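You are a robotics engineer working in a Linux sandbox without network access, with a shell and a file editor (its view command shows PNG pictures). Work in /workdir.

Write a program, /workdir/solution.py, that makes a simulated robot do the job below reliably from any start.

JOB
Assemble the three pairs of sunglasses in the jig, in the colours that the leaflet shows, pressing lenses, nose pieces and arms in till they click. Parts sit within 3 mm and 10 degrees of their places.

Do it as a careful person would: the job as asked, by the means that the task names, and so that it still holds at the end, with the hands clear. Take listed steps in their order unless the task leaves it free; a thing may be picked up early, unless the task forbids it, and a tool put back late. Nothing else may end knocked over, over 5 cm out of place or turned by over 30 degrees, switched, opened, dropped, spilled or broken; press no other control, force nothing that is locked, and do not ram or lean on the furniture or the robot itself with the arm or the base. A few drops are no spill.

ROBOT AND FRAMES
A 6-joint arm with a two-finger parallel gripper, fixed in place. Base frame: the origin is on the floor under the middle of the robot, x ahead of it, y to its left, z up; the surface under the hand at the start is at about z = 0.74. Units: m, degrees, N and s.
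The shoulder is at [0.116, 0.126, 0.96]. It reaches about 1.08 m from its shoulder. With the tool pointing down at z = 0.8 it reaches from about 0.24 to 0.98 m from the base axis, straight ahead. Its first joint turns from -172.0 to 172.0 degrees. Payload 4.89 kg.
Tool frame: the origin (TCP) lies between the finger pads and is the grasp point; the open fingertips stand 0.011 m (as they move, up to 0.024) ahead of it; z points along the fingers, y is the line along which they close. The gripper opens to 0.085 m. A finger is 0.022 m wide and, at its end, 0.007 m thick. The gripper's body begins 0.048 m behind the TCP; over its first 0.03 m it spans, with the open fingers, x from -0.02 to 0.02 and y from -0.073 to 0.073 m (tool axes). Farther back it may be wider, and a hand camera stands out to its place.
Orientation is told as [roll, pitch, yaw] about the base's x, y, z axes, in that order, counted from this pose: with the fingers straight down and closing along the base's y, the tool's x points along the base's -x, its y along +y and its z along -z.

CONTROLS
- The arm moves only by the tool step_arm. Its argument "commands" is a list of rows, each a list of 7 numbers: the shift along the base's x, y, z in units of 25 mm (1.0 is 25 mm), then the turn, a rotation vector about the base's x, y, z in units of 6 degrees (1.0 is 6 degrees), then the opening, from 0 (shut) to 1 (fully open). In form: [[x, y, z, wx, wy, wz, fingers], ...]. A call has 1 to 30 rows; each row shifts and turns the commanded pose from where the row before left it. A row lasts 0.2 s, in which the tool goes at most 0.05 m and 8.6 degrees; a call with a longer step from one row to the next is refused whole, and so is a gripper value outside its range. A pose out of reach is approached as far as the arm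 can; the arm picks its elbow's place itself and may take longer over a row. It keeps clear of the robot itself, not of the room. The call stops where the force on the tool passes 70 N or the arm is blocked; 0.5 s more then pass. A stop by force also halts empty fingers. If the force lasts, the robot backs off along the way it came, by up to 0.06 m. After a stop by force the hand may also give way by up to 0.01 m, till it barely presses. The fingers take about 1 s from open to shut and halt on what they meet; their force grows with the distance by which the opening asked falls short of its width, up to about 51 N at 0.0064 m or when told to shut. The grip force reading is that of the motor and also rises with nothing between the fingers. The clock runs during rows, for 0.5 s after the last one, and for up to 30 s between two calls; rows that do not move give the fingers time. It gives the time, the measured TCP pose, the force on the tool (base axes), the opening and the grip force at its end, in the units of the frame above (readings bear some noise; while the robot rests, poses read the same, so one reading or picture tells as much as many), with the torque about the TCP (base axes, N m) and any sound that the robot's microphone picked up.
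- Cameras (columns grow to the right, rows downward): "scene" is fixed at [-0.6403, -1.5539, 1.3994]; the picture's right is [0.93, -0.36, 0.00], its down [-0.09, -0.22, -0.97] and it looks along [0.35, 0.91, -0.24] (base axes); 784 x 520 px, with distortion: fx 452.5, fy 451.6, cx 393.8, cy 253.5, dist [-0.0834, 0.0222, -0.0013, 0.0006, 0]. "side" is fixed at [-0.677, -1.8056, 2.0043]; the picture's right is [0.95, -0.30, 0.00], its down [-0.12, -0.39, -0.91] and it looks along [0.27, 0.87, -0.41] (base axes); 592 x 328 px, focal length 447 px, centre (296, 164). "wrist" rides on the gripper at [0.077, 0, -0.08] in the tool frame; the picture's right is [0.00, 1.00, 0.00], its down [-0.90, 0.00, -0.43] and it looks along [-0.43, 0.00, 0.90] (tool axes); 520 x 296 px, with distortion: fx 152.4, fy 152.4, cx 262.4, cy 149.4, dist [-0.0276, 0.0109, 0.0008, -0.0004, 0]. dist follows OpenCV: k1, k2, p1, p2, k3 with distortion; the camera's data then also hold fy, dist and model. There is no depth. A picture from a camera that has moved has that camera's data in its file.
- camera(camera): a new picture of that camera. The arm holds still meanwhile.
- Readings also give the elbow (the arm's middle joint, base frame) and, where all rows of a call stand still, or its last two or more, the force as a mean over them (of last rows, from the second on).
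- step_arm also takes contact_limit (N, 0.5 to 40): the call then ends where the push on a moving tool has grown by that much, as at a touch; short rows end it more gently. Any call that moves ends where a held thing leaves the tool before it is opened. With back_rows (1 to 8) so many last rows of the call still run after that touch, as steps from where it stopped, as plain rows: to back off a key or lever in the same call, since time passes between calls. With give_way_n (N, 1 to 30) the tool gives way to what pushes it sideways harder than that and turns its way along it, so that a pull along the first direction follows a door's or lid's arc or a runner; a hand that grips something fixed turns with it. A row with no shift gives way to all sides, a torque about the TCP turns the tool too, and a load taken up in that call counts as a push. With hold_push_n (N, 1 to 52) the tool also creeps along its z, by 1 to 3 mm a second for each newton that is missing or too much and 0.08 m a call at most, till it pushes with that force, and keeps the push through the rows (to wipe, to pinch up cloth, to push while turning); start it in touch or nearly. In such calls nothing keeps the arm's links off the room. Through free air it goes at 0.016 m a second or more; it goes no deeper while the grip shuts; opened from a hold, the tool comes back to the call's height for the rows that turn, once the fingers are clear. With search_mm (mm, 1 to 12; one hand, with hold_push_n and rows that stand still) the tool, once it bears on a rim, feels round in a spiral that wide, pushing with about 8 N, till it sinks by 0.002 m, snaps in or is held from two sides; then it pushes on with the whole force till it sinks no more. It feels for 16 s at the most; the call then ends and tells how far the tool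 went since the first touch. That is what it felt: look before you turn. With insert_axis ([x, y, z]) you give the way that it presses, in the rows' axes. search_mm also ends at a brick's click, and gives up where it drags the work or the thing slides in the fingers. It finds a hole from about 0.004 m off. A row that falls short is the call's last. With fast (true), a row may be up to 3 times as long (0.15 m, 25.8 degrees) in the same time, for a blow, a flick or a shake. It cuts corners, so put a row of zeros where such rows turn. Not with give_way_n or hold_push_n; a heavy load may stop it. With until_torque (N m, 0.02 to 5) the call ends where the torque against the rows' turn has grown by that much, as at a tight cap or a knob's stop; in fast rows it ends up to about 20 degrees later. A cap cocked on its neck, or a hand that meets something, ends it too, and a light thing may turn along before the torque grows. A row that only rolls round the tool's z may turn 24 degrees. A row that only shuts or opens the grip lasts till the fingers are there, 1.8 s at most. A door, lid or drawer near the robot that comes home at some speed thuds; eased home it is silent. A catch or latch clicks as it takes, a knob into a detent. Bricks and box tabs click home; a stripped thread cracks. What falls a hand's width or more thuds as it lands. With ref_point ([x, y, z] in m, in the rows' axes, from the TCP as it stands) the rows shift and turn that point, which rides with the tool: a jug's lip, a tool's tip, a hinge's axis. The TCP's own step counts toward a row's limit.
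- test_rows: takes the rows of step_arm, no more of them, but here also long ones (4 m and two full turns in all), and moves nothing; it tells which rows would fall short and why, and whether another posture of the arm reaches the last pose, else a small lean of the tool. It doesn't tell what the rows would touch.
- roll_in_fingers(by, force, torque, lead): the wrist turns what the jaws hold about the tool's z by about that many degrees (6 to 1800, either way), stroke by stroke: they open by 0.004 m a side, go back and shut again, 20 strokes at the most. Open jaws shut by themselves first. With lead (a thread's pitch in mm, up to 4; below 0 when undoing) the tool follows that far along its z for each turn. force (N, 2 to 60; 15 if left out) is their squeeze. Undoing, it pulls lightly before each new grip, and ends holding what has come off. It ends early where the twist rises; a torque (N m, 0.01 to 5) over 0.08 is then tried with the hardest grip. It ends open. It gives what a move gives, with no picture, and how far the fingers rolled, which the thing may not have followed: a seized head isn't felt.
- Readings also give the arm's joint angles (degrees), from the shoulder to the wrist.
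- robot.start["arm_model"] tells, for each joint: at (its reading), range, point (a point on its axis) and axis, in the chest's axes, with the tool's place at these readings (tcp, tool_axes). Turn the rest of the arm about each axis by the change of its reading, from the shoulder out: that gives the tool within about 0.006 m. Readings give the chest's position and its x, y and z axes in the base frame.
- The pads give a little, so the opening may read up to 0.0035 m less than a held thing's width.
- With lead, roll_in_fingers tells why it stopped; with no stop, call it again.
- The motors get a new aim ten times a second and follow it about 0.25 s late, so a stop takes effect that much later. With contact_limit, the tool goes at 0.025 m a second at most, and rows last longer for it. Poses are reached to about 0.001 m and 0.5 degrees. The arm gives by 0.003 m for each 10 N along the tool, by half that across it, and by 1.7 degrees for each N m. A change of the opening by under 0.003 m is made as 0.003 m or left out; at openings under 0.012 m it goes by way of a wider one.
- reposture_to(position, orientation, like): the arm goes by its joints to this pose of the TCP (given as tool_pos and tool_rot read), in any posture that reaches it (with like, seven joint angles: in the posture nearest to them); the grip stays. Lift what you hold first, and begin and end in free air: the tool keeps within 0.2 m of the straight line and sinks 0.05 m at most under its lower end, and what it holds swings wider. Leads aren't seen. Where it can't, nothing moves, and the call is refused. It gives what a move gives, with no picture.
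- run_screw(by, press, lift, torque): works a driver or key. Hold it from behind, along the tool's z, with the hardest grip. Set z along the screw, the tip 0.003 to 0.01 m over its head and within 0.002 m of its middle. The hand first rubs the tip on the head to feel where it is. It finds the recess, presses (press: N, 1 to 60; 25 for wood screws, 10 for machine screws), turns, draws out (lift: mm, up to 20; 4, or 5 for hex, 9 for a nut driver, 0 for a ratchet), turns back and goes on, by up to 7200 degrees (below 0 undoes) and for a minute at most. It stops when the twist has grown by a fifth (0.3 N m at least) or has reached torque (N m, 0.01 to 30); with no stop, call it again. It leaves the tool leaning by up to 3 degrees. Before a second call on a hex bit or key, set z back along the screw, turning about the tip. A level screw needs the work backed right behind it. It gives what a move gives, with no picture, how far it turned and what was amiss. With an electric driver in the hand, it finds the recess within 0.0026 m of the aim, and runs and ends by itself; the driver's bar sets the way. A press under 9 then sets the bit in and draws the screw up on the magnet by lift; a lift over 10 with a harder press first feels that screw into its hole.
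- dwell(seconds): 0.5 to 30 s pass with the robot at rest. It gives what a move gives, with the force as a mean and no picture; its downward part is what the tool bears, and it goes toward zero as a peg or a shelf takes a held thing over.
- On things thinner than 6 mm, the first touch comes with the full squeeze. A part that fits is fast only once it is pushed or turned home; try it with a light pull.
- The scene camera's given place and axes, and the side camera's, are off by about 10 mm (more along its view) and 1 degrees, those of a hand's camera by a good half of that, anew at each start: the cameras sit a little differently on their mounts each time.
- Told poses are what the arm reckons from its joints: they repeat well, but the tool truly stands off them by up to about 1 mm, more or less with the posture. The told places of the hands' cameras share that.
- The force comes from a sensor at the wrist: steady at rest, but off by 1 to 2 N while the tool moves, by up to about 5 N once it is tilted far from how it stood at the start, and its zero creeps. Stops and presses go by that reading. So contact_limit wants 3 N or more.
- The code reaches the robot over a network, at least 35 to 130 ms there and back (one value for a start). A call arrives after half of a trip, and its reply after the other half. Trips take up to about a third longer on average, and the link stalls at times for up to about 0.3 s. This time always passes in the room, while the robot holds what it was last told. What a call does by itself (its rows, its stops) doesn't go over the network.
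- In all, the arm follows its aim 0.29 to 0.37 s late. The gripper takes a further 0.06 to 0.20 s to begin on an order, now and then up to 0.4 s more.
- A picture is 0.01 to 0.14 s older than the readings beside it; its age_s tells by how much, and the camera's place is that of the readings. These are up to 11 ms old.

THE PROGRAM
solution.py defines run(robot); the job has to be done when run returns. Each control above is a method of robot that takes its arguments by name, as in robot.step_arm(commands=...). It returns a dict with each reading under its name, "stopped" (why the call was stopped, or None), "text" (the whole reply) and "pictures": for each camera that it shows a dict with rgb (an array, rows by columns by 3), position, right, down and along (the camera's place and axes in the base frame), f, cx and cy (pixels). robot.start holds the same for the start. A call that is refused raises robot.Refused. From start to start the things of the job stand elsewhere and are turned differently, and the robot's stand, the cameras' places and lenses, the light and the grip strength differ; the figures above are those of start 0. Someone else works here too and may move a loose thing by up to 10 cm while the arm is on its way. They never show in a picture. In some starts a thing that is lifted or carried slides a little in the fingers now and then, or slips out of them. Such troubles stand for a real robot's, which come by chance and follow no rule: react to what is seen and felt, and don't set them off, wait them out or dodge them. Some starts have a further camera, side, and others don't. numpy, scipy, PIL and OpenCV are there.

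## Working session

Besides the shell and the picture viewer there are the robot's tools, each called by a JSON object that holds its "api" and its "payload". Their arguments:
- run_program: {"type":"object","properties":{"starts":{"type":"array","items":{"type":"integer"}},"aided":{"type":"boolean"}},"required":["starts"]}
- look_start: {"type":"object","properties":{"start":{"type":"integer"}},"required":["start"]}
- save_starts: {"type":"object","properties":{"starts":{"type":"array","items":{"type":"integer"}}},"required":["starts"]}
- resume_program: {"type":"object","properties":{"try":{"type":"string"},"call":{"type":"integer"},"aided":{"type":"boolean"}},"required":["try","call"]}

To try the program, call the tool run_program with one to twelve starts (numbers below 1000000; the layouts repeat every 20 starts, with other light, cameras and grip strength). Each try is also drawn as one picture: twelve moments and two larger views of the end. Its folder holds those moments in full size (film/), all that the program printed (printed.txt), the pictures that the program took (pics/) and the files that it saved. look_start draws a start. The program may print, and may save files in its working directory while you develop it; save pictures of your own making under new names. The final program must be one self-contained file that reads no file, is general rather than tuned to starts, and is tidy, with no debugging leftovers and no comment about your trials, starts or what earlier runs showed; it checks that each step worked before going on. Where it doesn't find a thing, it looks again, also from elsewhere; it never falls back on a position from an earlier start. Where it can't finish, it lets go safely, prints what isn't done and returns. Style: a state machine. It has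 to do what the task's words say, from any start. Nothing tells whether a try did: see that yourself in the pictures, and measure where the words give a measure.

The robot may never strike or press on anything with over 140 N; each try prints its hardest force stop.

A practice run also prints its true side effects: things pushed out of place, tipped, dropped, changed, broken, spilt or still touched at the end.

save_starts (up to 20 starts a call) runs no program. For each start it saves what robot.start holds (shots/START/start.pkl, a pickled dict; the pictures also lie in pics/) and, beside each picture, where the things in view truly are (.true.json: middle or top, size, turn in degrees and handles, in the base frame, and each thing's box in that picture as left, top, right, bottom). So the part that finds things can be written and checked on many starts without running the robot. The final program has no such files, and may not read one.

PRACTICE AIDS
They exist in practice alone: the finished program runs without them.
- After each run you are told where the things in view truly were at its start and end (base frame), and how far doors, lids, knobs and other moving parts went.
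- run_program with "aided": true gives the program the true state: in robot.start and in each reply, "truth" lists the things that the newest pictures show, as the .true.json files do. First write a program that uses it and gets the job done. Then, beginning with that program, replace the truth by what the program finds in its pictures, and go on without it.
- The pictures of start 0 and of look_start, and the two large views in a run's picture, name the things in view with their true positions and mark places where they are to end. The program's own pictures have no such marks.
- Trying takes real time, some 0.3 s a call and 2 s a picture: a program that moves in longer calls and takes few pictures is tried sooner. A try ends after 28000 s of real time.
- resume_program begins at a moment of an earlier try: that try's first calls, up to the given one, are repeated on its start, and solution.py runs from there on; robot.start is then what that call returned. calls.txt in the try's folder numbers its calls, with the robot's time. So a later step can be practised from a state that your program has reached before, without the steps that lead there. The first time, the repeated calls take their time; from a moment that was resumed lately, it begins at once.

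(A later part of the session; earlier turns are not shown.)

View /workdir/v/a.png

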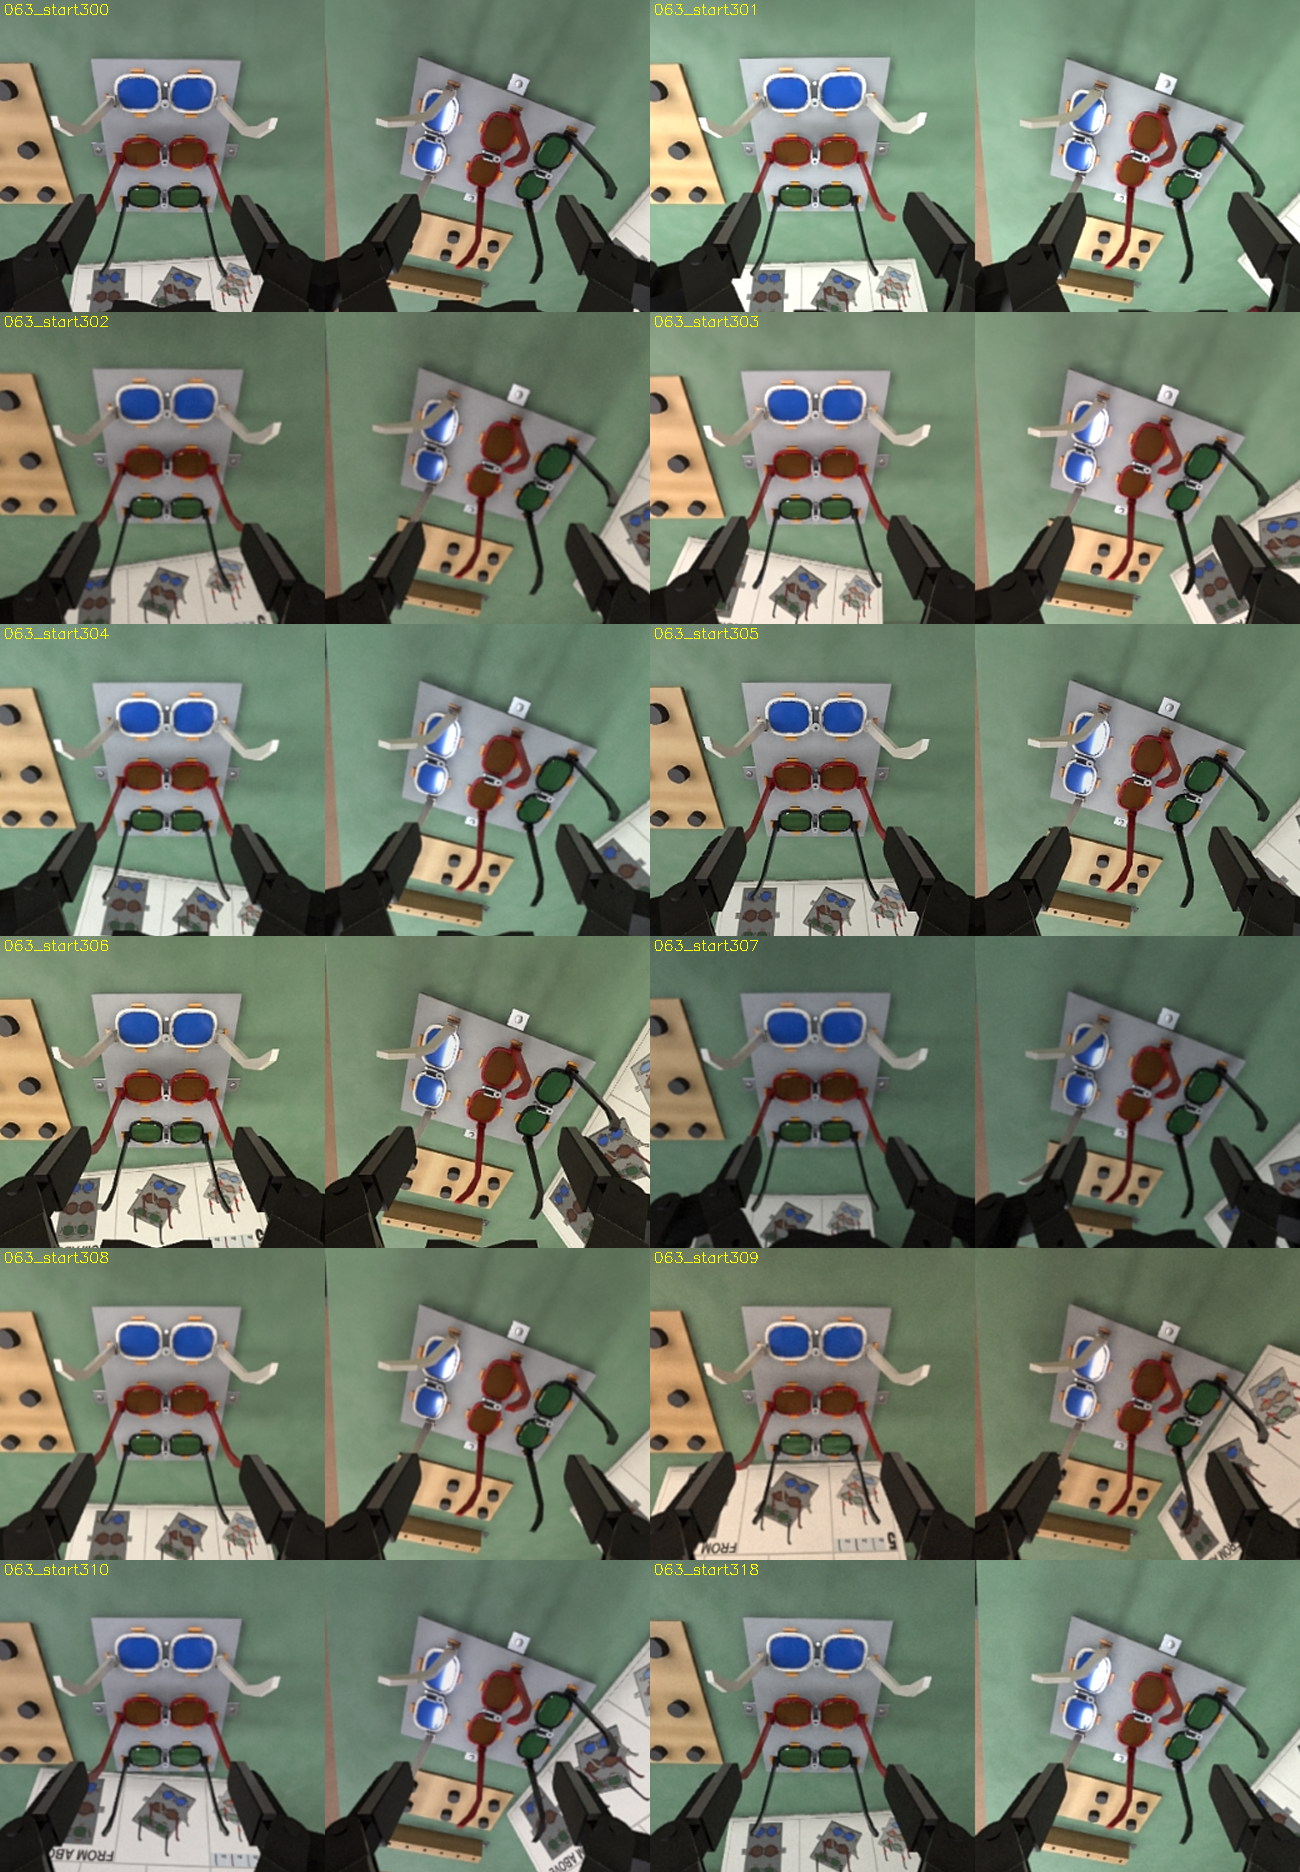

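View /workdir/v/b.png

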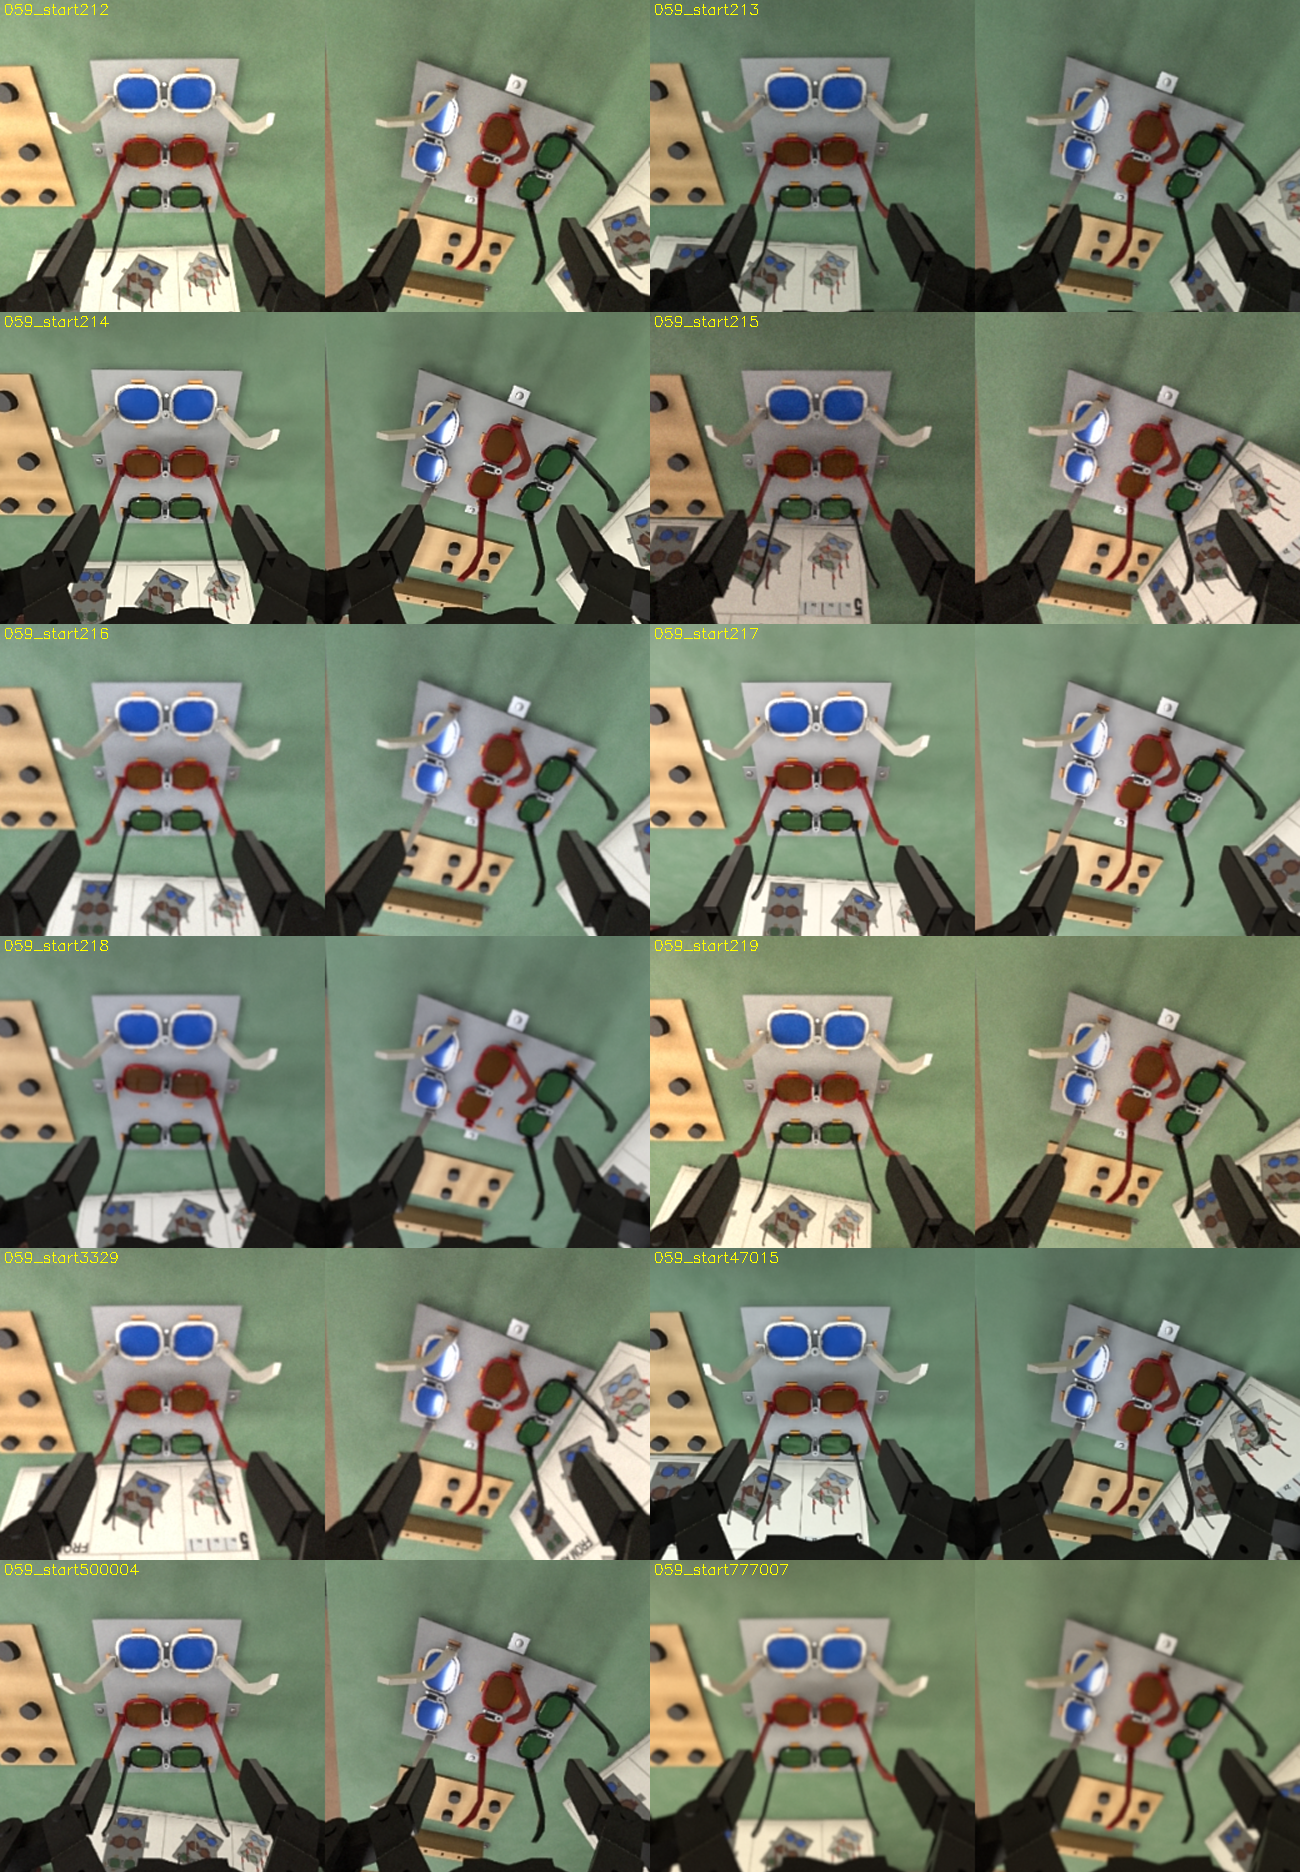

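View /workdir/runs/063_start305/film.png

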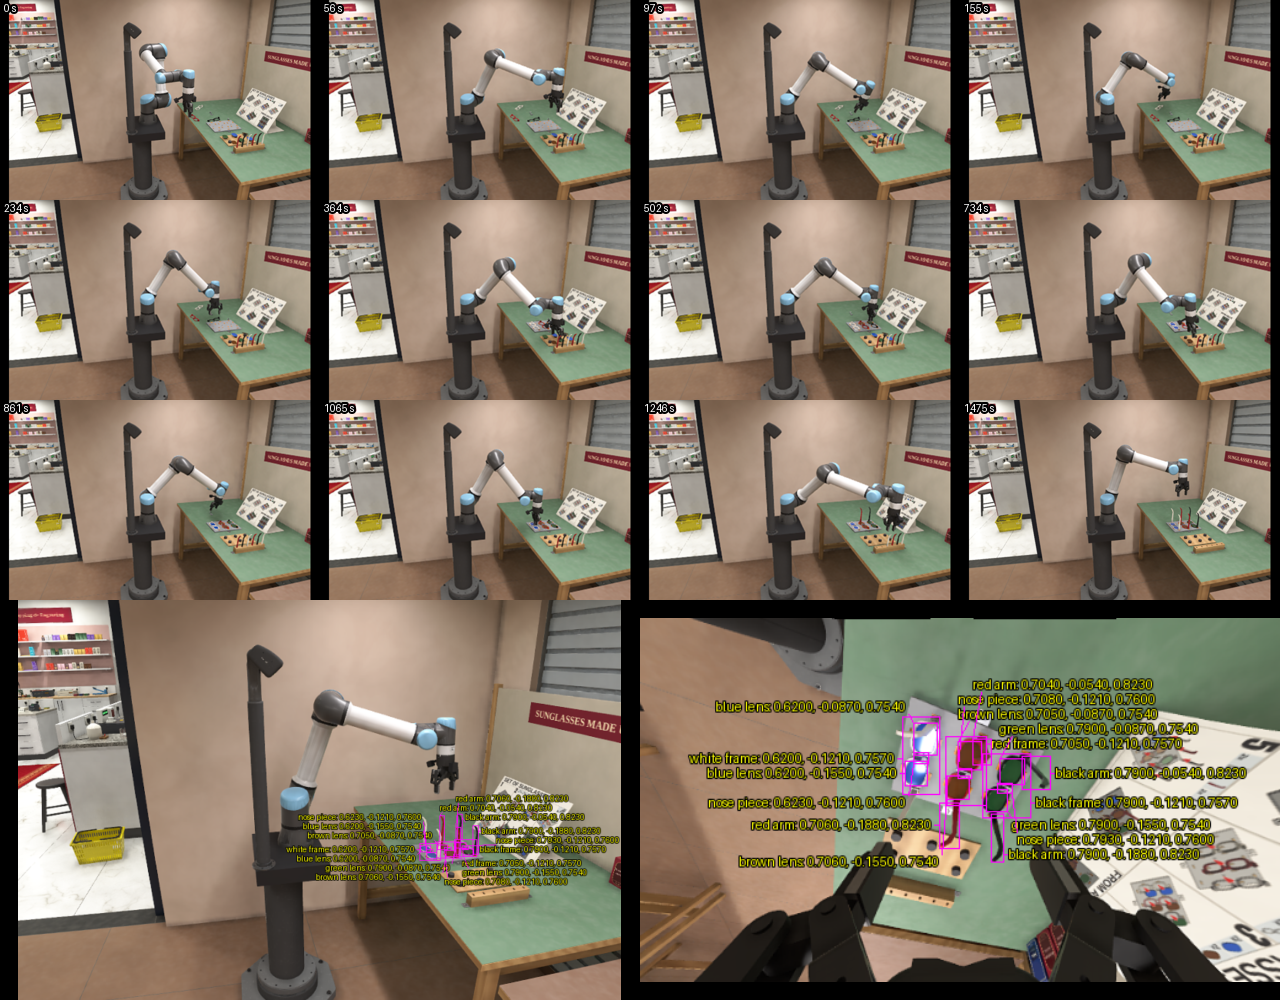

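{"api": "run_program", "payload": {"starts": [311,312,313,314,315,316,317,319,8642,61808,250006,913370]}}

```text
start 311: the program ran to its end; ended at 1447 s after 924 calls; force stops 1, the hardest at 70 N; side effects: none; picture: runs/064_start311/film.png
truly, at the start (base frame, m): black frame middle [0.563, 0.101, 0.747], turned 165.0 degrees; red frame middle [0.552, 0.269, 0.747], turned -53.0 degrees; white frame middle [0.737, -0.027, 0.747], turned -161.0 degrees; green lens middle [0.515, -0.373, 0.763], turned -90.0 degrees; green lens middle [0.6, -0.437, 0.763], turned -90.0 degrees; brown lens middle [0.511, -0.444, 0.763], turned -93.0 degrees; brown lens middle [0.68, -0.362, 0.763], turned -84.0 degrees; blue lens middle [0.619, -0.361, 0.758], turned -85.0 degrees; blue lens middle [0.678, -0.445, 0.763], turned -91.0 degrees; nose piece middle [0.492, 0.021, 0.745], turned 149.0 degrees; nose piece middle [0.422, -0.099, 0.745], turned 65.0 degrees; black arm middle [0.66, -0.561, 0.814], turned 0.0 degrees; black arm middle [0.54, -0.561, 0.814], turned 0.0 degrees; red arm middle [0.5, -0.561, 0.814], turned 0.0 degrees; red arm middle [0.62, -0.561, 0.814], turned 0.0 degrees; white arm middle [0.58, -0.561, 0.814], turned 0.0 degrees
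truly, at the end (base frame, m): black frame middle [0.69, -0.171, 0.757], turned -90.0 degrees; red frame middle [0.604, -0.171, 0.757], turned -90.0 degrees; white frame middle [0.52, -0.17, 0.757], turned -91.0 degrees; green lens middle [0.689, -0.205, 0.754], turned -90.0 degrees; green lens middle [0.69, -0.137, 0.754], turned -93.0 degrees; brown lens middle [0.604, -0.137, 0.754], turned -92.0 degrees; brown lens middle [0.604, -0.205, 0.754], turned -88.0 degrees; blue lens middle [0.519, -0.204, 0.754], turned -90.0 degrees; blue lens middle [0.52, -0.136, 0.754], turned -89.0 degrees; nose piece middle [0.523, -0.17, 0.76], turned -91.0 degrees; nose piece middle [0.607, -0.171, 0.76], turned -89.0 degrees; nose piece middle [0.692, -0.171, 0.76], turned -89.0 degrees; black arm middle [0.689, -0.237, 0.823], turned -90.0 degrees; black arm middle [0.69, -0.104, 0.823], turned -90.0 degrees; red arm middle [0.604, -0.104, 0.823], turned -90.0 degrees; red arm middle [0.604, -0.237, 0.823], turned -90.0 degrees
All three pairs are assembled.

start 312: the program ran to its end; ended at 1351 s after 895 calls; force stops 1, the hardest at 70 N; side effects: none; picture: runs/064_start312/film.png
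truly, at the start (base frame, m): black frame middle [0.744, 0.279, 0.747], turned 94.0 degrees; red frame middle [0.613, 0.208, 0.747], turned -54.0 degrees; white frame middle [0.905, 0.173, 0.747], turned -161.0 degrees; green lens middle [0.61, -0.317, 0.763], turned -93.0 degrees; green lens middle [0.7, -0.388, 0.763], turned -90.0 degrees; brown lens middle [0.617, -0.394, 0.763], turned -94.0 degrees; brown lens middle [0.785, -0.323, 0.763], turned -90.0 degrees; blue lens middle [0.7, -0.323, 0.763], turned -90.0 degrees; blue lens middle [0.778, -0.399, 0.763], turned -86.0 degrees; nose piece middle [0.619, 0.018, 0.745], turned -92.0 degrees; nose piece middle [0.86, -0.094, 0.745], turned -88.0 degrees; nose piece middle [0.721, 0.025, 0.745], turned -152.0 degrees; black arm middle [0.76, -0.511, 0.814], turned 0.0 degrees; black arm middle [0.64, -0.511, 0.814], turned 0.0 degrees; red arm middle [0.6, -0.511, 0.814], turned 0.0 degrees; red arm middle [0.72, -0.511, 0.814], turned 0.0 degrees
truly, at the end (base frame, m): black frame middle [0.789, -0.121, 0.757], turned -90.0 degrees; red frame middle [0.705, -0.121, 0.757], turned -90.0 degrees; white frame middle [0.62, -0.121, 0.757], turned -90.0 degrees; green lens middle [0.789, -0.087, 0.754], turned -90.0 degrees; green lens middle [0.79, -0.155, 0.754], turned -88.0 degrees; brown lens middle [0.705, -0.155, 0.754], turned -92.0 degrees; brown lens middle [0.705, -0.087, 0.754], turned -90.0 degrees; blue lens middle [0.62, -0.087, 0.754], turned -88.0 degrees; blue lens middle [0.62, -0.155, 0.754], turned -90.0 degrees; nose piece middle [0.623, -0.121, 0.76], turned -89.0 degrees; nose piece middle [0.708, -0.121, 0.76], turned -86.0 degrees; nose piece middle [0.792, -0.121, 0.76],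 turned -92.0 degrees; black arm middle [0.79, -0.188, 0.823], turned -89.0 degrees; black arm middle [0.789, -0.054, 0.823], turned -91.0 degrees; red arm middle [0.704, -0.054, 0.823], turned -89.0 degrees; red arm middle [0.705, -0.188, 0.823], turned -90.0 degrees
All three pairs are assembled.

start 313: the program ran to its end; ended at 1513 s after 944 calls; force stops 0; side effects: none; picture: runs/064_start313/film.png
truly, at the start (base frame, m): black frame middle [0.56, 0.198, 0.747], turned -172.0 degrees; red frame middle [0.519, -0.016, 0.747], turned 58.0 degrees; white frame middle [0.801, 0.153, 0.747], turned -20.0 degrees; green lens middle [0.565, -0.323, 0.763], turned -90.0 degrees; green lens middle [0.651, -0.395, 0.763], turned -92.0 degrees; brown lens middle [0.555, -0.397, 0.763], turned -87.0 degrees; brown lens middle [0.735, -0.323, 0.763], turned -90.0 degrees; blue lens middle [0.65, -0.323, 0.763], turned -90.0 degrees; blue lens middle [0.734, -0.401, 0.763], turned -90.0 degrees; nose piece middle [0.8, 0.297, 0.745], turned -92.0 degrees; nose piece middle [0.565, 0.353, 0.745], turned -101.0 degrees; nose piece middle [0.63, 0.292, 0.745], turned 157.0 degrees; black arm middle [0.71, -0.511, 0.814], turned 0.0 degrees; black arm middle [0.59, -0.511, 0.814], turned 0.0 degrees; red arm middle [0.55, -0.511, 0.814], turned 0.0 degrees; red arm middle [0.67, -0.511, 0.814], turned 0.0 degrees
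truly, at the end (base frame, m): black frame middle [0.739, -0.12, 0.757], turned -90.0 degrees; red frame middle [0.654, -0.12, 0.757], turned -90.0 degrees; white frame middle [0.57, -0.12, 0.757], turned -91.0 degrees; green lens middle [0.74, -0.086, 0.754], turned -89.0 degrees; green lens middle [0.739, -0.154, 0.754], turned -90.0 degrees; brown lens middle [0.654, -0.154, 0.754], turned -91.0 degrees; brown lens middle [0.655, -0.086, 0.754], turned -91.0 degrees; blue lens middle [0.57, -0.086, 0.754], turned -91.0 degrees; blue lens middle [0.569, -0.154, 0.754], turned -90.0 degrees; nose piece middle [0.573, -0.12, 0.76], turned -91.0 degrees; nose piece middle [0.742, -0.12, 0.76], turned -90.0 degrees; nose piece middle [0.657, -0.12, 0.76], turned -90.0 degrees; black arm middle [0.739, -0.187, 0.823], turned -90.0 degrees; black arm middle [0.74, -0.054, 0.823], turned -90.0 degrees; red arm middle [0.655, -0.053, 0.823], turned -90.0 degrees; red arm middle [0.654, -0.187, 0.823], turned -90.0 degrees
All three pairs are assembled.

start 314: the program ran to its end; ended at 1499 s after 917 calls; force stops 2, the hardest at 158 N; side effects: none; picture: runs/064_start314/film.png
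truly, at the start (base frame, m): black frame middle [0.586, 0.478, 0.747], turned -155.0 degrees; red frame middle [0.828, 0.28, 0.747], turned -18.0 degrees; white frame middle [0.593, 0.146, 0.747], turned 76.0 degrees; green lens middle [0.615, -0.223, 0.763], turned -90.0 degrees; green lens middle [0.675, -0.298, 0.757], turned -89.0 degrees; brown lens middle [0.615, -0.288, 0.763], turned -90.0 degrees; brown lens middle [0.779, -0.213, 0.763], turned -87.0 degrees; blue lens middle [0.695, -0.223, 0.763], turned -80.0 degrees; blue lens middle [0.753, -0.297, 0.749], turned -86.0 degrees; nose piece middle [0.853, 0.086, 0.745], turned 29.0 degrees; nose piece middle [0.543, 0.362, 0.745], turned 107.0 degrees; nose piece middle [0.513, 0.072, 0.745], turned 82.0 degrees; black arm middle [0.76, -0.411, 0.814], turned 0.0 degrees; black arm middle [0.64, -0.411, 0.814], turned 0.0 degrees; red arm middle [0.6, -0.411, 0.814], turned 0.0 degrees; red arm middle [0.72, -0.411, 0.814], turned 0.0 degrees
truly, at the end (base frame, m): black frame middle [0.79, -0.021, 0.757], turned -90.0 degrees; red frame middle [0.705, -0.02, 0.757], turned -91.0 degrees; white frame middle [0.619, -0.021, 0.757], turned -90.0 degrees; green lens middle [0.79, 0.013, 0.754], turned -90.0 degrees; green lens middle [0.79, -0.055, 0.754], turned -91.0 degrees; brown lens middle [0.705, 0.014, 0.754], turned -90.0 degrees; brown lens middle [0.704, -0.054, 0.754], turned -90.0 degrees; blue lens middle [0.619, 0.014, 0.754], turned -93.0 degrees; blue lens middle [0.619, -0.055, 0.754], turned -89.0 degrees; nose piece middle [0.793, -0.021, 0.76], turned -90.0 degrees; nose piece middle [0.622, -0.021, 0.76], turned -91.0 degrees; nose piece middle [0.708, -0.02, 0.76], turned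 -92.0 degrees; black arm middle [0.79, -0.087, 0.823], turned -91.0 degrees; black arm middle [0.791, 0.046, 0.823], turned -90.0 degrees; red arm middle [0.706, 0.047, 0.823], turned -91.0 degrees; red arm middle [0.704, -0.087, 0.823], turned -91.0 degrees
All three pairs are assembled.

start 315: the program ran to its end; ended at 1342 s after 861 calls; force stops 1, the hardest at 70 N; side effects: none; picture: runs/064_start315/film.png
truly, at the start (base frame, m): black frame middle [0.596, 0.123, 0.747], turned 178.0 degrees; red frame middle [0.642, 0.503, 0.747], turned -135.0 degrees; white frame middle [0.793, 0.223, 0.747], turned -109.0 degrees; green lens middle [0.515, -0.222, 0.763], turned -90.0 degrees; green lens middle [0.576, -0.297, 0.757], turned -90.0 degrees; brown lens middle [0.515, -0.296, 0.763], turned -80.0 degrees; brown lens middle [0.685, -0.222, 0.763], turned -90.0 degrees; blue lens middle [0.596, -0.219, 0.763], turned -96.0 degrees; blue lens middle [0.685, -0.287, 0.763], turned -90.0 degrees; nose piece middle [0.549, 0.271, 0.745], turned -28.0 degrees; nose piece middle [0.62, 0.321, 0.745], turned 114.0 degrees; nose piece middle [0.414, 0.174, 0.745], turned -158.0 degrees; black arm middle [0.66, -0.411, 0.814], turned 0.0 degrees; black arm middle [0.54, -0.411, 0.814], turned 0.0 degrees; red arm middle [0.5, -0.411, 0.814], turned 0.0 degrees; red arm middle [0.62, -0.411, 0.814], turned 0.0 degrees
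truly, at the end (base frame, m): black frame middle [0.69, -0.021, 0.757], turned -90.0 degrees; red frame middle [0.605, -0.021, 0.757], turned -90.0 degrees; white frame middle [0.52, -0.021, 0.757], turned -90.0 degrees; green lens middle [0.69, 0.013, 0.754], turned -90.0 degrees; green lens middle [0.69, -0.055, 0.754], turned -91.0 degrees; brown lens middle [0.605, 0.013, 0.754], turned -89.0 degrees; brown lens middle [0.605, -0.055, 0.754], turned -91.0 degrees; blue lens middle [0.52, -0.055, 0.754], turned -88.0 degrees; blue lens middle [0.52, 0.013, 0.754], turned -89.0 degrees; nose piece middle [0.608, -0.021, 0.76], turned -90.0 degrees; nose piece middle [0.693, -0.021, 0.76], turned -90.0 degrees; nose piece middle [0.523, -0.021, 0.76], turned -90.0 degrees; black arm middle [0.69, -0.087, 0.823], turned -90.0 degrees; black arm middle [0.69, 0.046, 0.823], turned -89.0 degrees; red arm middle [0.605, 0.046, 0.823], turned -90.0 degrees; red arm middle [0.605, -0.088, 0.823], turned -90.0 degrees
All three pairs are assembled.

start 316: the program ran to its end; ended at 1438 s after 930 calls; force stops 0; side effects: none; picture: runs/064_start316/film.png
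truly, at the start (base frame, m): black frame middle [0.71, 0.105, 0.747], turned 92.0 degrees; red frame middle [0.629, 0.104, 0.747], turned -83.0 degrees; white frame middle [0.8, 0.279, 0.747], turned -131.0 degrees; green lens middle [0.615, -0.323, 0.763], turned -90.0 degrees; green lens middle [0.707, -0.395, 0.763], turned -77.0 degrees; brown lens middle [0.619, -0.397, 0.763], turned -90.0 degrees; brown lens middle [0.787, -0.319, 0.763], turned -95.0 degrees; blue lens middle [0.703, -0.312, 0.763], turned -97.0 degrees; blue lens middle [0.785, -0.39, 0.763], turned -94.0 degrees; nose piece middle [0.528, 0.104, 0.745], turned -63.0 degrees; nose piece middle [0.504, 0.178, 0.745], turned -31.0 degrees; nose piece middle [0.546, -0.1, 0.745], turned -117.0 degrees; black arm middle [0.76, -0.511, 0.814], turned 0.0 degrees; black arm middle [0.64, -0.511, 0.814], turned 0.0 degrees; red arm middle [0.6, -0.511, 0.814], turned 0.0 degrees; red arm middle [0.72, -0.511, 0.814], turned 0.0 degrees
truly, at the end (base frame, m): black frame middle [0.79, -0.121, 0.757], turned -90.0 degrees; red frame middle [0.705, -0.12, 0.757], turned -90.0 degrees; white frame middle [0.62, -0.12, 0.757], turned -90.0 degrees; green lens middle [0.79, -0.155, 0.754], turned -90.0 degrees; green lens middle [0.791, -0.087, 0.754], turned -89.0 degrees; brown lens middle [0.705, -0.154, 0.754], turned -89.0 degrees; brown lens middle [0.705, -0.086, 0.754], turned -90.0 degrees; blue lens middle [0.62, -0.154, 0.754], turned -88.0 degrees; blue lens middle [0.619, -0.086, 0.754], turned -89.0 degrees; nose piece middle [0.793, -0.121, 0.76], turned -90.0 degrees; nose piece middle [0.707, -0.12, 0.76], turned -89.0 degrees; nose piece middle [0.623, -0.12, 0.76], turned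 -89.0 degrees; black arm middle [0.79, -0.187, 0.823], turned -90.0 degrees; black arm middle [0.791, -0.054, 0.823], turned -89.0 degrees; red arm middle [0.705, -0.053, 0.823], turned -89.0 degrees; red arm middle [0.705, -0.187, 0.823], turned -90.0 degrees
All three pairs are assembled.

start 317: the program ran to its end; ended at 1347 s after 872 calls; force stops 1, the hardest at 70 N; side effects: none; picture: runs/064_start317/film.png
truly, at the start (base frame, m): black frame middle [0.793, 0.076, 0.747], turned -40.0 degrees; red frame middle [0.612, 0.28, 0.747], turned -31.0 degrees; white frame middle [0.872, -0.184, 0.747], turned 77.0 degrees; green lens middle [0.61, -0.365, 0.763], turned -87.0 degrees; green lens middle [0.691, -0.449, 0.762], turned -88.0 degrees; brown lens middle [0.616, -0.436, 0.763], turned -84.0 degrees; brown lens middle [0.787, -0.37, 0.763], turned -90.0 degrees; blue lens middle [0.693, -0.361, 0.763], turned -96.0 degrees; blue lens middle [0.78, -0.447, 0.763], turned -83.0 degrees; nose piece middle [0.687, 0.038, 0.745], turned -10.0 degrees; nose piece middle [0.637, -0.007, 0.745], turned 75.0 degrees; nose piece middle [0.662, 0.121, 0.745], turned -21.0 degrees; black arm middle [0.76, -0.561, 0.814], turned 0.0 degrees; black arm middle [0.64, -0.561, 0.814], turned 0.0 degrees; red arm middle [0.6, -0.561, 0.814], turned 0.0 degrees; red arm middle [0.72, -0.561, 0.814], turned 0.0 degrees
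truly, at the end (base frame, m): black frame middle [0.79, -0.171, 0.757], turned -90.0 degrees; red frame middle [0.704, -0.17, 0.757], turned -90.0 degrees; white frame middle [0.62, -0.17, 0.757], turned -90.0 degrees; green lens middle [0.79, -0.137, 0.754], turned -88.0 degrees; green lens middle [0.79, -0.205, 0.754], turned -90.0 degrees; brown lens middle [0.704, -0.204, 0.754], turned -89.0 degrees; brown lens middle [0.704, -0.136, 0.754], turned -92.0 degrees; blue lens middle [0.62, -0.204, 0.754], turned -92.0 degrees; blue lens middle [0.62, -0.136, 0.754], turned -90.0 degrees; nose piece middle [0.793, -0.171, 0.76], turned -90.0 degrees; nose piece middle [0.623, -0.169, 0.76], turned -91.0 degrees; nose piece middle [0.707, -0.171, 0.76], turned -87.0 degrees; black arm middle [0.79, -0.238, 0.823], turned -90.0 degrees; black arm middle [0.79, -0.104, 0.823], turned -89.0 degrees; red arm middle [0.704, -0.104, 0.823], turned -89.0 degrees; red arm middle [0.704, -0.237, 0.823], turned -90.0 degrees
All three pairs are assembled.

start 319: the program ran to its end; ended at 1504 s after 915 calls; force stops 0; side effects: none; picture: runs/064_start319/film.png
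truly, at the start (base frame, m): black frame middle [0.837, 0.405, 0.747], turned -74.0 degrees; red frame middle [0.622, 0.162, 0.747], turned 6.0 degrees; white frame middle [0.658, 0.09, 0.747], turned 180.0 degrees; green lens middle [0.673, -0.263, 0.763], turned -85.0 degrees; green lens middle [0.741, -0.346, 0.763], turned -81.0 degrees; brown lens middle [0.67, -0.341, 0.763], turned -96.0 degrees; brown lens middle [0.835, -0.273, 0.763], turned -90.0 degrees; blue lens middle [0.746, -0.277, 0.763], turned -85.0 degrees; blue lens middle [0.835, -0.338, 0.763], turned -90.0 degrees; nose piece middle [0.764, 0.246, 0.745], turned -117.0 degrees; nose piece middle [0.808, 0.287, 0.745], turned -167.0 degrees; nose piece middle [0.915, 0.132, 0.745], turned 49.0 degrees; black arm middle [0.81, -0.461, 0.814], turned 0.0 degrees; black arm middle [0.69, -0.461, 0.814], turned 0.0 degrees; red arm middle [0.65, -0.461, 0.814], turned 0.0 degrees; red arm middle [0.77, -0.461, 0.814], turned 0.0 degrees
truly, at the end (base frame, m): black frame middle [0.84, -0.071, 0.757], turned -90.0 degrees; red frame middle [0.754, -0.071, 0.757], turned -90.0 degrees; white frame middle [0.67, -0.071, 0.757], turned -90.0 degrees; green lens middle [0.84, -0.037, 0.754], turned -90.0 degrees; green lens middle [0.84, -0.105, 0.754], turned -90.0 degrees; brown lens middle [0.754, -0.105, 0.754], turned -90.0 degrees; brown lens middle [0.754, -0.037, 0.754], turned -92.0 degrees; blue lens middle [0.669, -0.105, 0.754], turned -89.0 degrees; blue lens middle [0.67, -0.037, 0.754], turned -88.0 degrees; nose piece middle [0.672, -0.071, 0.76], turned -90.0 degrees; nose piece middle [0.757, -0.071, 0.76], turned -89.0 degrees; nose piece middle [0.843, -0.071, 0.76],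 turned -90.0 degrees; black arm middle [0.84, -0.137, 0.823], turned -90.0 degrees; black arm middle [0.841, -0.004, 0.823], turned -89.0 degrees; red arm middle [0.754, -0.004, 0.823], turned -89.0 degrees; red arm middle [0.755, -0.138, 0.823], turned -89.0 degrees
All three pairs are assembled.

start 8642: the program ran to its end; ended at 1485 s after 936 calls; force stops 0; side effects: none; picture: runs/064_start8642/film.png
truly, at the start (base frame, m): black frame middle [0.628, 0.307, 0.747], turned 70.0 degrees; red frame middle [0.541, 0.155, 0.747], turned -34.0 degrees; white frame middle [0.984, 0.244, 0.747], turned -95.0 degrees; green lens middle [0.609, -0.26, 0.762], turned -94.0 degrees; green lens middle [0.7, -0.338, 0.763], turned -90.0 degrees; brown lens middle [0.615, -0.327, 0.763], turned -85.0 degrees; brown lens middle [0.783, -0.26, 0.763], turned -86.0 degrees; blue lens middle [0.691, -0.264, 0.763], turned -98.0 degrees; blue lens middle [0.781, -0.341, 0.763], turned -93.0 degrees; nose piece middle [0.549, 0.061, 0.745], turned 158.0 degrees; nose piece middle [0.644, 0.137, 0.745], turned -162.0 degrees; nose piece middle [0.829, 0.072, 0.745], turned 83.0 degrees; black arm middle [0.76, -0.461, 0.814], turned 0.0 degrees; black arm middle [0.64, -0.461, 0.814], turned 0.0 degrees; red arm middle [0.6, -0.461, 0.814], turned 0.0 degrees; red arm middle [0.72, -0.461, 0.814], turned 0.0 degrees
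truly, at the end (base frame, m): black frame middle [0.79, -0.07, 0.757], turned -91.0 degrees; red frame middle [0.705, -0.071, 0.757], turned -90.0 degrees; white frame middle [0.62, -0.071, 0.757], turned -90.0 degrees; green lens middle [0.79, -0.104, 0.754], turned -90.0 degrees; green lens middle [0.79, -0.036, 0.754], turned -90.0 degrees; brown lens middle [0.705, -0.037, 0.754], turned -90.0 degrees; brown lens middle [0.704, -0.105, 0.754], turned -89.0 degrees; blue lens middle [0.62, -0.105, 0.754], turned -90.0 degrees; blue lens middle [0.62, -0.037, 0.754], turned -90.0 degrees; nose piece middle [0.707, -0.071, 0.76], turned -90.0 degrees; nose piece middle [0.623, -0.071, 0.76], turned -89.0 degrees; nose piece middle [0.793, -0.07, 0.76], turned -89.0 degrees; black arm middle [0.789, -0.137, 0.823], turned -90.0 degrees; black arm middle [0.791, -0.003, 0.823], turned -90.0 degrees; red arm middle [0.705, -0.004, 0.823], turned -90.0 degrees; red arm middle [0.704, -0.138, 0.823], turned -90.0 degrees
All three pairs are assembled.

start 61808: the program ran to its end; ended at 1469 s after 934 calls; force stops 0; side effects: none; picture: runs/064_start61808/film.png
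truly, at the start (base frame, m): black frame middle [0.496, 0.307, 0.747], turned 87.0 degrees; red frame middle [0.438, 0.006, 0.747], turned 66.0 degrees; white frame middle [0.739, 0.17, 0.747], turned -171.0 degrees; green lens middle [0.515, -0.223, 0.763], turned -90.0 degrees; green lens middle [0.62, -0.298, 0.758], turned -93.0 degrees; brown lens middle [0.507, -0.299, 0.763], turned -90.0 degrees; brown lens middle [0.685, -0.223, 0.763], turned -90.0 degrees; blue lens middle [0.572, -0.217, 0.757], turned -81.0 degrees; blue lens middle [0.695, -0.297, 0.762], turned -97.0 degrees; nose piece middle [0.755, 0.309, 0.745], turned -171.0 degrees; nose piece middle [0.581, 0.342, 0.745], turned 77.0 degrees; nose piece middle [0.608, 0.165, 0.745], turned -176.0 degrees; black arm middle [0.66, -0.411, 0.814], turned 0.0 degrees; black arm middle [0.54, -0.411, 0.814], turned 0.0 degrees; red arm middle [0.5, -0.411, 0.814], turned 0.0 degrees; red arm middle [0.62, -0.411, 0.814], turned 0.0 degrees
truly, at the end (base frame, m): black frame middle [0.69, -0.021, 0.757], turned -89.0 degrees; red frame middle [0.604, -0.021, 0.757], turned -90.0 degrees; white frame middle [0.52, -0.021, 0.757], turned -90.0 degrees; green lens middle [0.69, 0.013, 0.754], turned -91.0 degrees; green lens middle [0.69, -0.055, 0.754], turned -91.0 degrees; brown lens middle [0.604, -0.055, 0.754], turned -88.0 degrees; brown lens middle [0.604, 0.013, 0.754], turned -91.0 degrees; blue lens middle [0.52, 0.013, 0.754], turned -90.0 degrees; blue lens middle [0.519, -0.055, 0.754], turned -90.0 degrees; nose piece middle [0.522, -0.021, 0.76], turned -91.0 degrees; nose piece middle [0.607, -0.021, 0.76], turned -89.0 degrees; nose piece middle [0.693, -0.021, 0.76], turned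 -89.0 degrees; black arm middle [0.691, -0.088, 0.823], turned -89.0 degrees; black arm middle [0.689, 0.046, 0.823], turned -90.0 degrees; red arm middle [0.604, 0.046, 0.823], turned -89.0 degrees; red arm middle [0.604, -0.088, 0.823], turned -89.0 degrees
All three pairs are assembled.

start 250006: the program ran to its end; ended at 1612 s after 999 calls; force stops 1, the hardest at 70 N; side effects: none; picture: runs/064_start250006/film.png
truly, at the start (base frame, m): black frame middle [0.655, 0.101, 0.747], turned -124.0 degrees; red frame middle [0.511, 0.16, 0.747], turned 112.0 degrees; white frame middle [0.719, 0.293, 0.747], turned 77.0 degrees; green lens middle [0.543, -0.314, 0.756], turned -85.0 degrees; green lens middle [0.607, -0.399, 0.763], turned -100.0 degrees; brown lens middle [0.515, -0.388, 0.763], turned -90.0 degrees; brown lens middle [0.685, -0.313, 0.763], turned -98.0 degrees; blue lens middle [0.6, -0.323, 0.763], turned -90.0 degrees; blue lens middle [0.686, -0.391, 0.763], turned -87.0 degrees; nose piece middle [0.561, 0.358, 0.745], turned 18.0 degrees; nose piece middle [0.65, 0.263, 0.745], turned -170.0 degrees; nose piece middle [0.581, 0.268, 0.745], turned 55.0 degrees; black arm middle [0.66, -0.511, 0.814], turned 0.0 degrees; black arm middle [0.54, -0.511, 0.814], turned 0.0 degrees; red arm middle [0.5, -0.511, 0.814], turned 0.0 degrees; red arm middle [0.62, -0.511, 0.814], turned 0.0 degrees
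truly, at the end (base frame, m): black frame middle [0.689, -0.12, 0.757], turned -90.0 degrees; red frame middle [0.604, -0.12, 0.757], turned -90.0 degrees; white frame middle [0.52, -0.12, 0.757], turned -89.0 degrees; green lens middle [0.69, -0.086, 0.754], turned -91.0 degrees; green lens middle [0.689, -0.154, 0.754], turned -91.0 degrees; brown lens middle [0.605, -0.086, 0.754], turned -90.0 degrees; brown lens middle [0.604, -0.154, 0.754], turned -89.0 degrees; blue lens middle [0.52, -0.154, 0.754], turned -88.0 degrees; blue lens middle [0.519, -0.086, 0.754], turned -89.0 degrees; nose piece middle [0.692, -0.12, 0.76], turned -90.0 degrees; nose piece middle [0.523, -0.12, 0.76], turned -89.0 degrees; nose piece middle [0.607, -0.12, 0.76], turned -90.0 degrees; black arm middle [0.689, -0.187, 0.823], turned -90.0 degrees; black arm middle [0.69, -0.053, 0.823], turned -90.0 degrees; red arm middle [0.605, -0.053, 0.823], turned -91.0 degrees; red arm middle [0.604, -0.187, 0.823], turned -90.0 degrees
red arm of pair 2: a move was stopped: stopped in row 14: the held thing left the tool; the commanded pose is now the measured one
red arm of pair 2: the fingers missed it
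All three pairs are assembled.

start 913370: the program ran to its end; ended at 1447 s after 945 calls; force stops 1, the hardest at 70 N; side effects: none; picture: runs/064_start913370/film.png
truly, at the start (base frame, m): black frame middle [0.77, 0.223, 0.747], turned -179.0 degrees; red frame middle [0.54, 0.039, 0.747], turned -150.0 degrees; white frame middle [0.714, 0.069, 0.747], turned 175.0 degrees; green lens middle [0.557, -0.364, 0.763], turned -84.0 degrees; green lens middle [0.654, -0.443, 0.763], turned -89.0 degrees; brown lens middle [0.595, -0.449, 0.749], turned -98.0 degrees; brown lens middle [0.735, -0.373, 0.763], turned -90.0 degrees; blue lens middle [0.649, -0.374, 0.763], turned -95.0 degrees; blue lens middle [0.735, -0.438, 0.763], turned -90.0 degrees; nose piece middle [0.612, 0.213, 0.745], turned -114.0 degrees; nose piece middle [0.462, 0.211, 0.745], turned -8.0 degrees; nose piece middle [0.515, 0.146, 0.745], turned 45.0 degrees; black arm middle [0.71, -0.561, 0.814], turned 0.0 degrees; black arm middle [0.59, -0.561, 0.814], turned 0.0 degrees; red arm middle [0.55, -0.561, 0.814], turned 0.0 degrees; red arm middle [0.67, -0.561, 0.814], turned 0.0 degrees
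truly, at the end (base frame, m): black frame middle [0.74, -0.171, 0.757], turned -90.0 degrees; red frame middle [0.655, -0.17, 0.757], turned -91.0 degrees; white frame middle [0.57, -0.17, 0.757], turned -90.0 degrees; green lens middle [0.74, -0.205, 0.754], turned -92.0 degrees; green lens middle [0.739, -0.137, 0.754], turned -90.0 degrees; brown lens middle [0.655, -0.136, 0.754], turned -91.0 degrees; brown lens middle [0.654, -0.204, 0.754], turned -91.0 degrees; blue lens middle [0.57, -0.136, 0.754], turned -89.0 degrees; blue lens middle [0.57, -0.204, 0.754], turned -90.0 degrees; nose piece middle [0.573, -0.169, 0.76], turned -91.0 degrees; nose piece middle [0.658, -0.17, 0.76], turned -91.0 degrees; nose piece middle [0.742, -0.171, 0.76], turned -86.0 degrees; black arm middle [0.74, -0.237, 0.823], turned -89.0 degrees; black arm middle [0.739, -0.104, 0.823], turned -89.0 degrees; red arm middle [0.656, -0.103, 0.823], turned -90.0 degrees; red arm middle [0.654, -0.237, 0.823], turned -89.0 degrees
white arm of pair 1: a move was stopped: stopped in row 5: the held thing left the tool; the commanded pose is now the measured one
All three pairs are assembled.
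```

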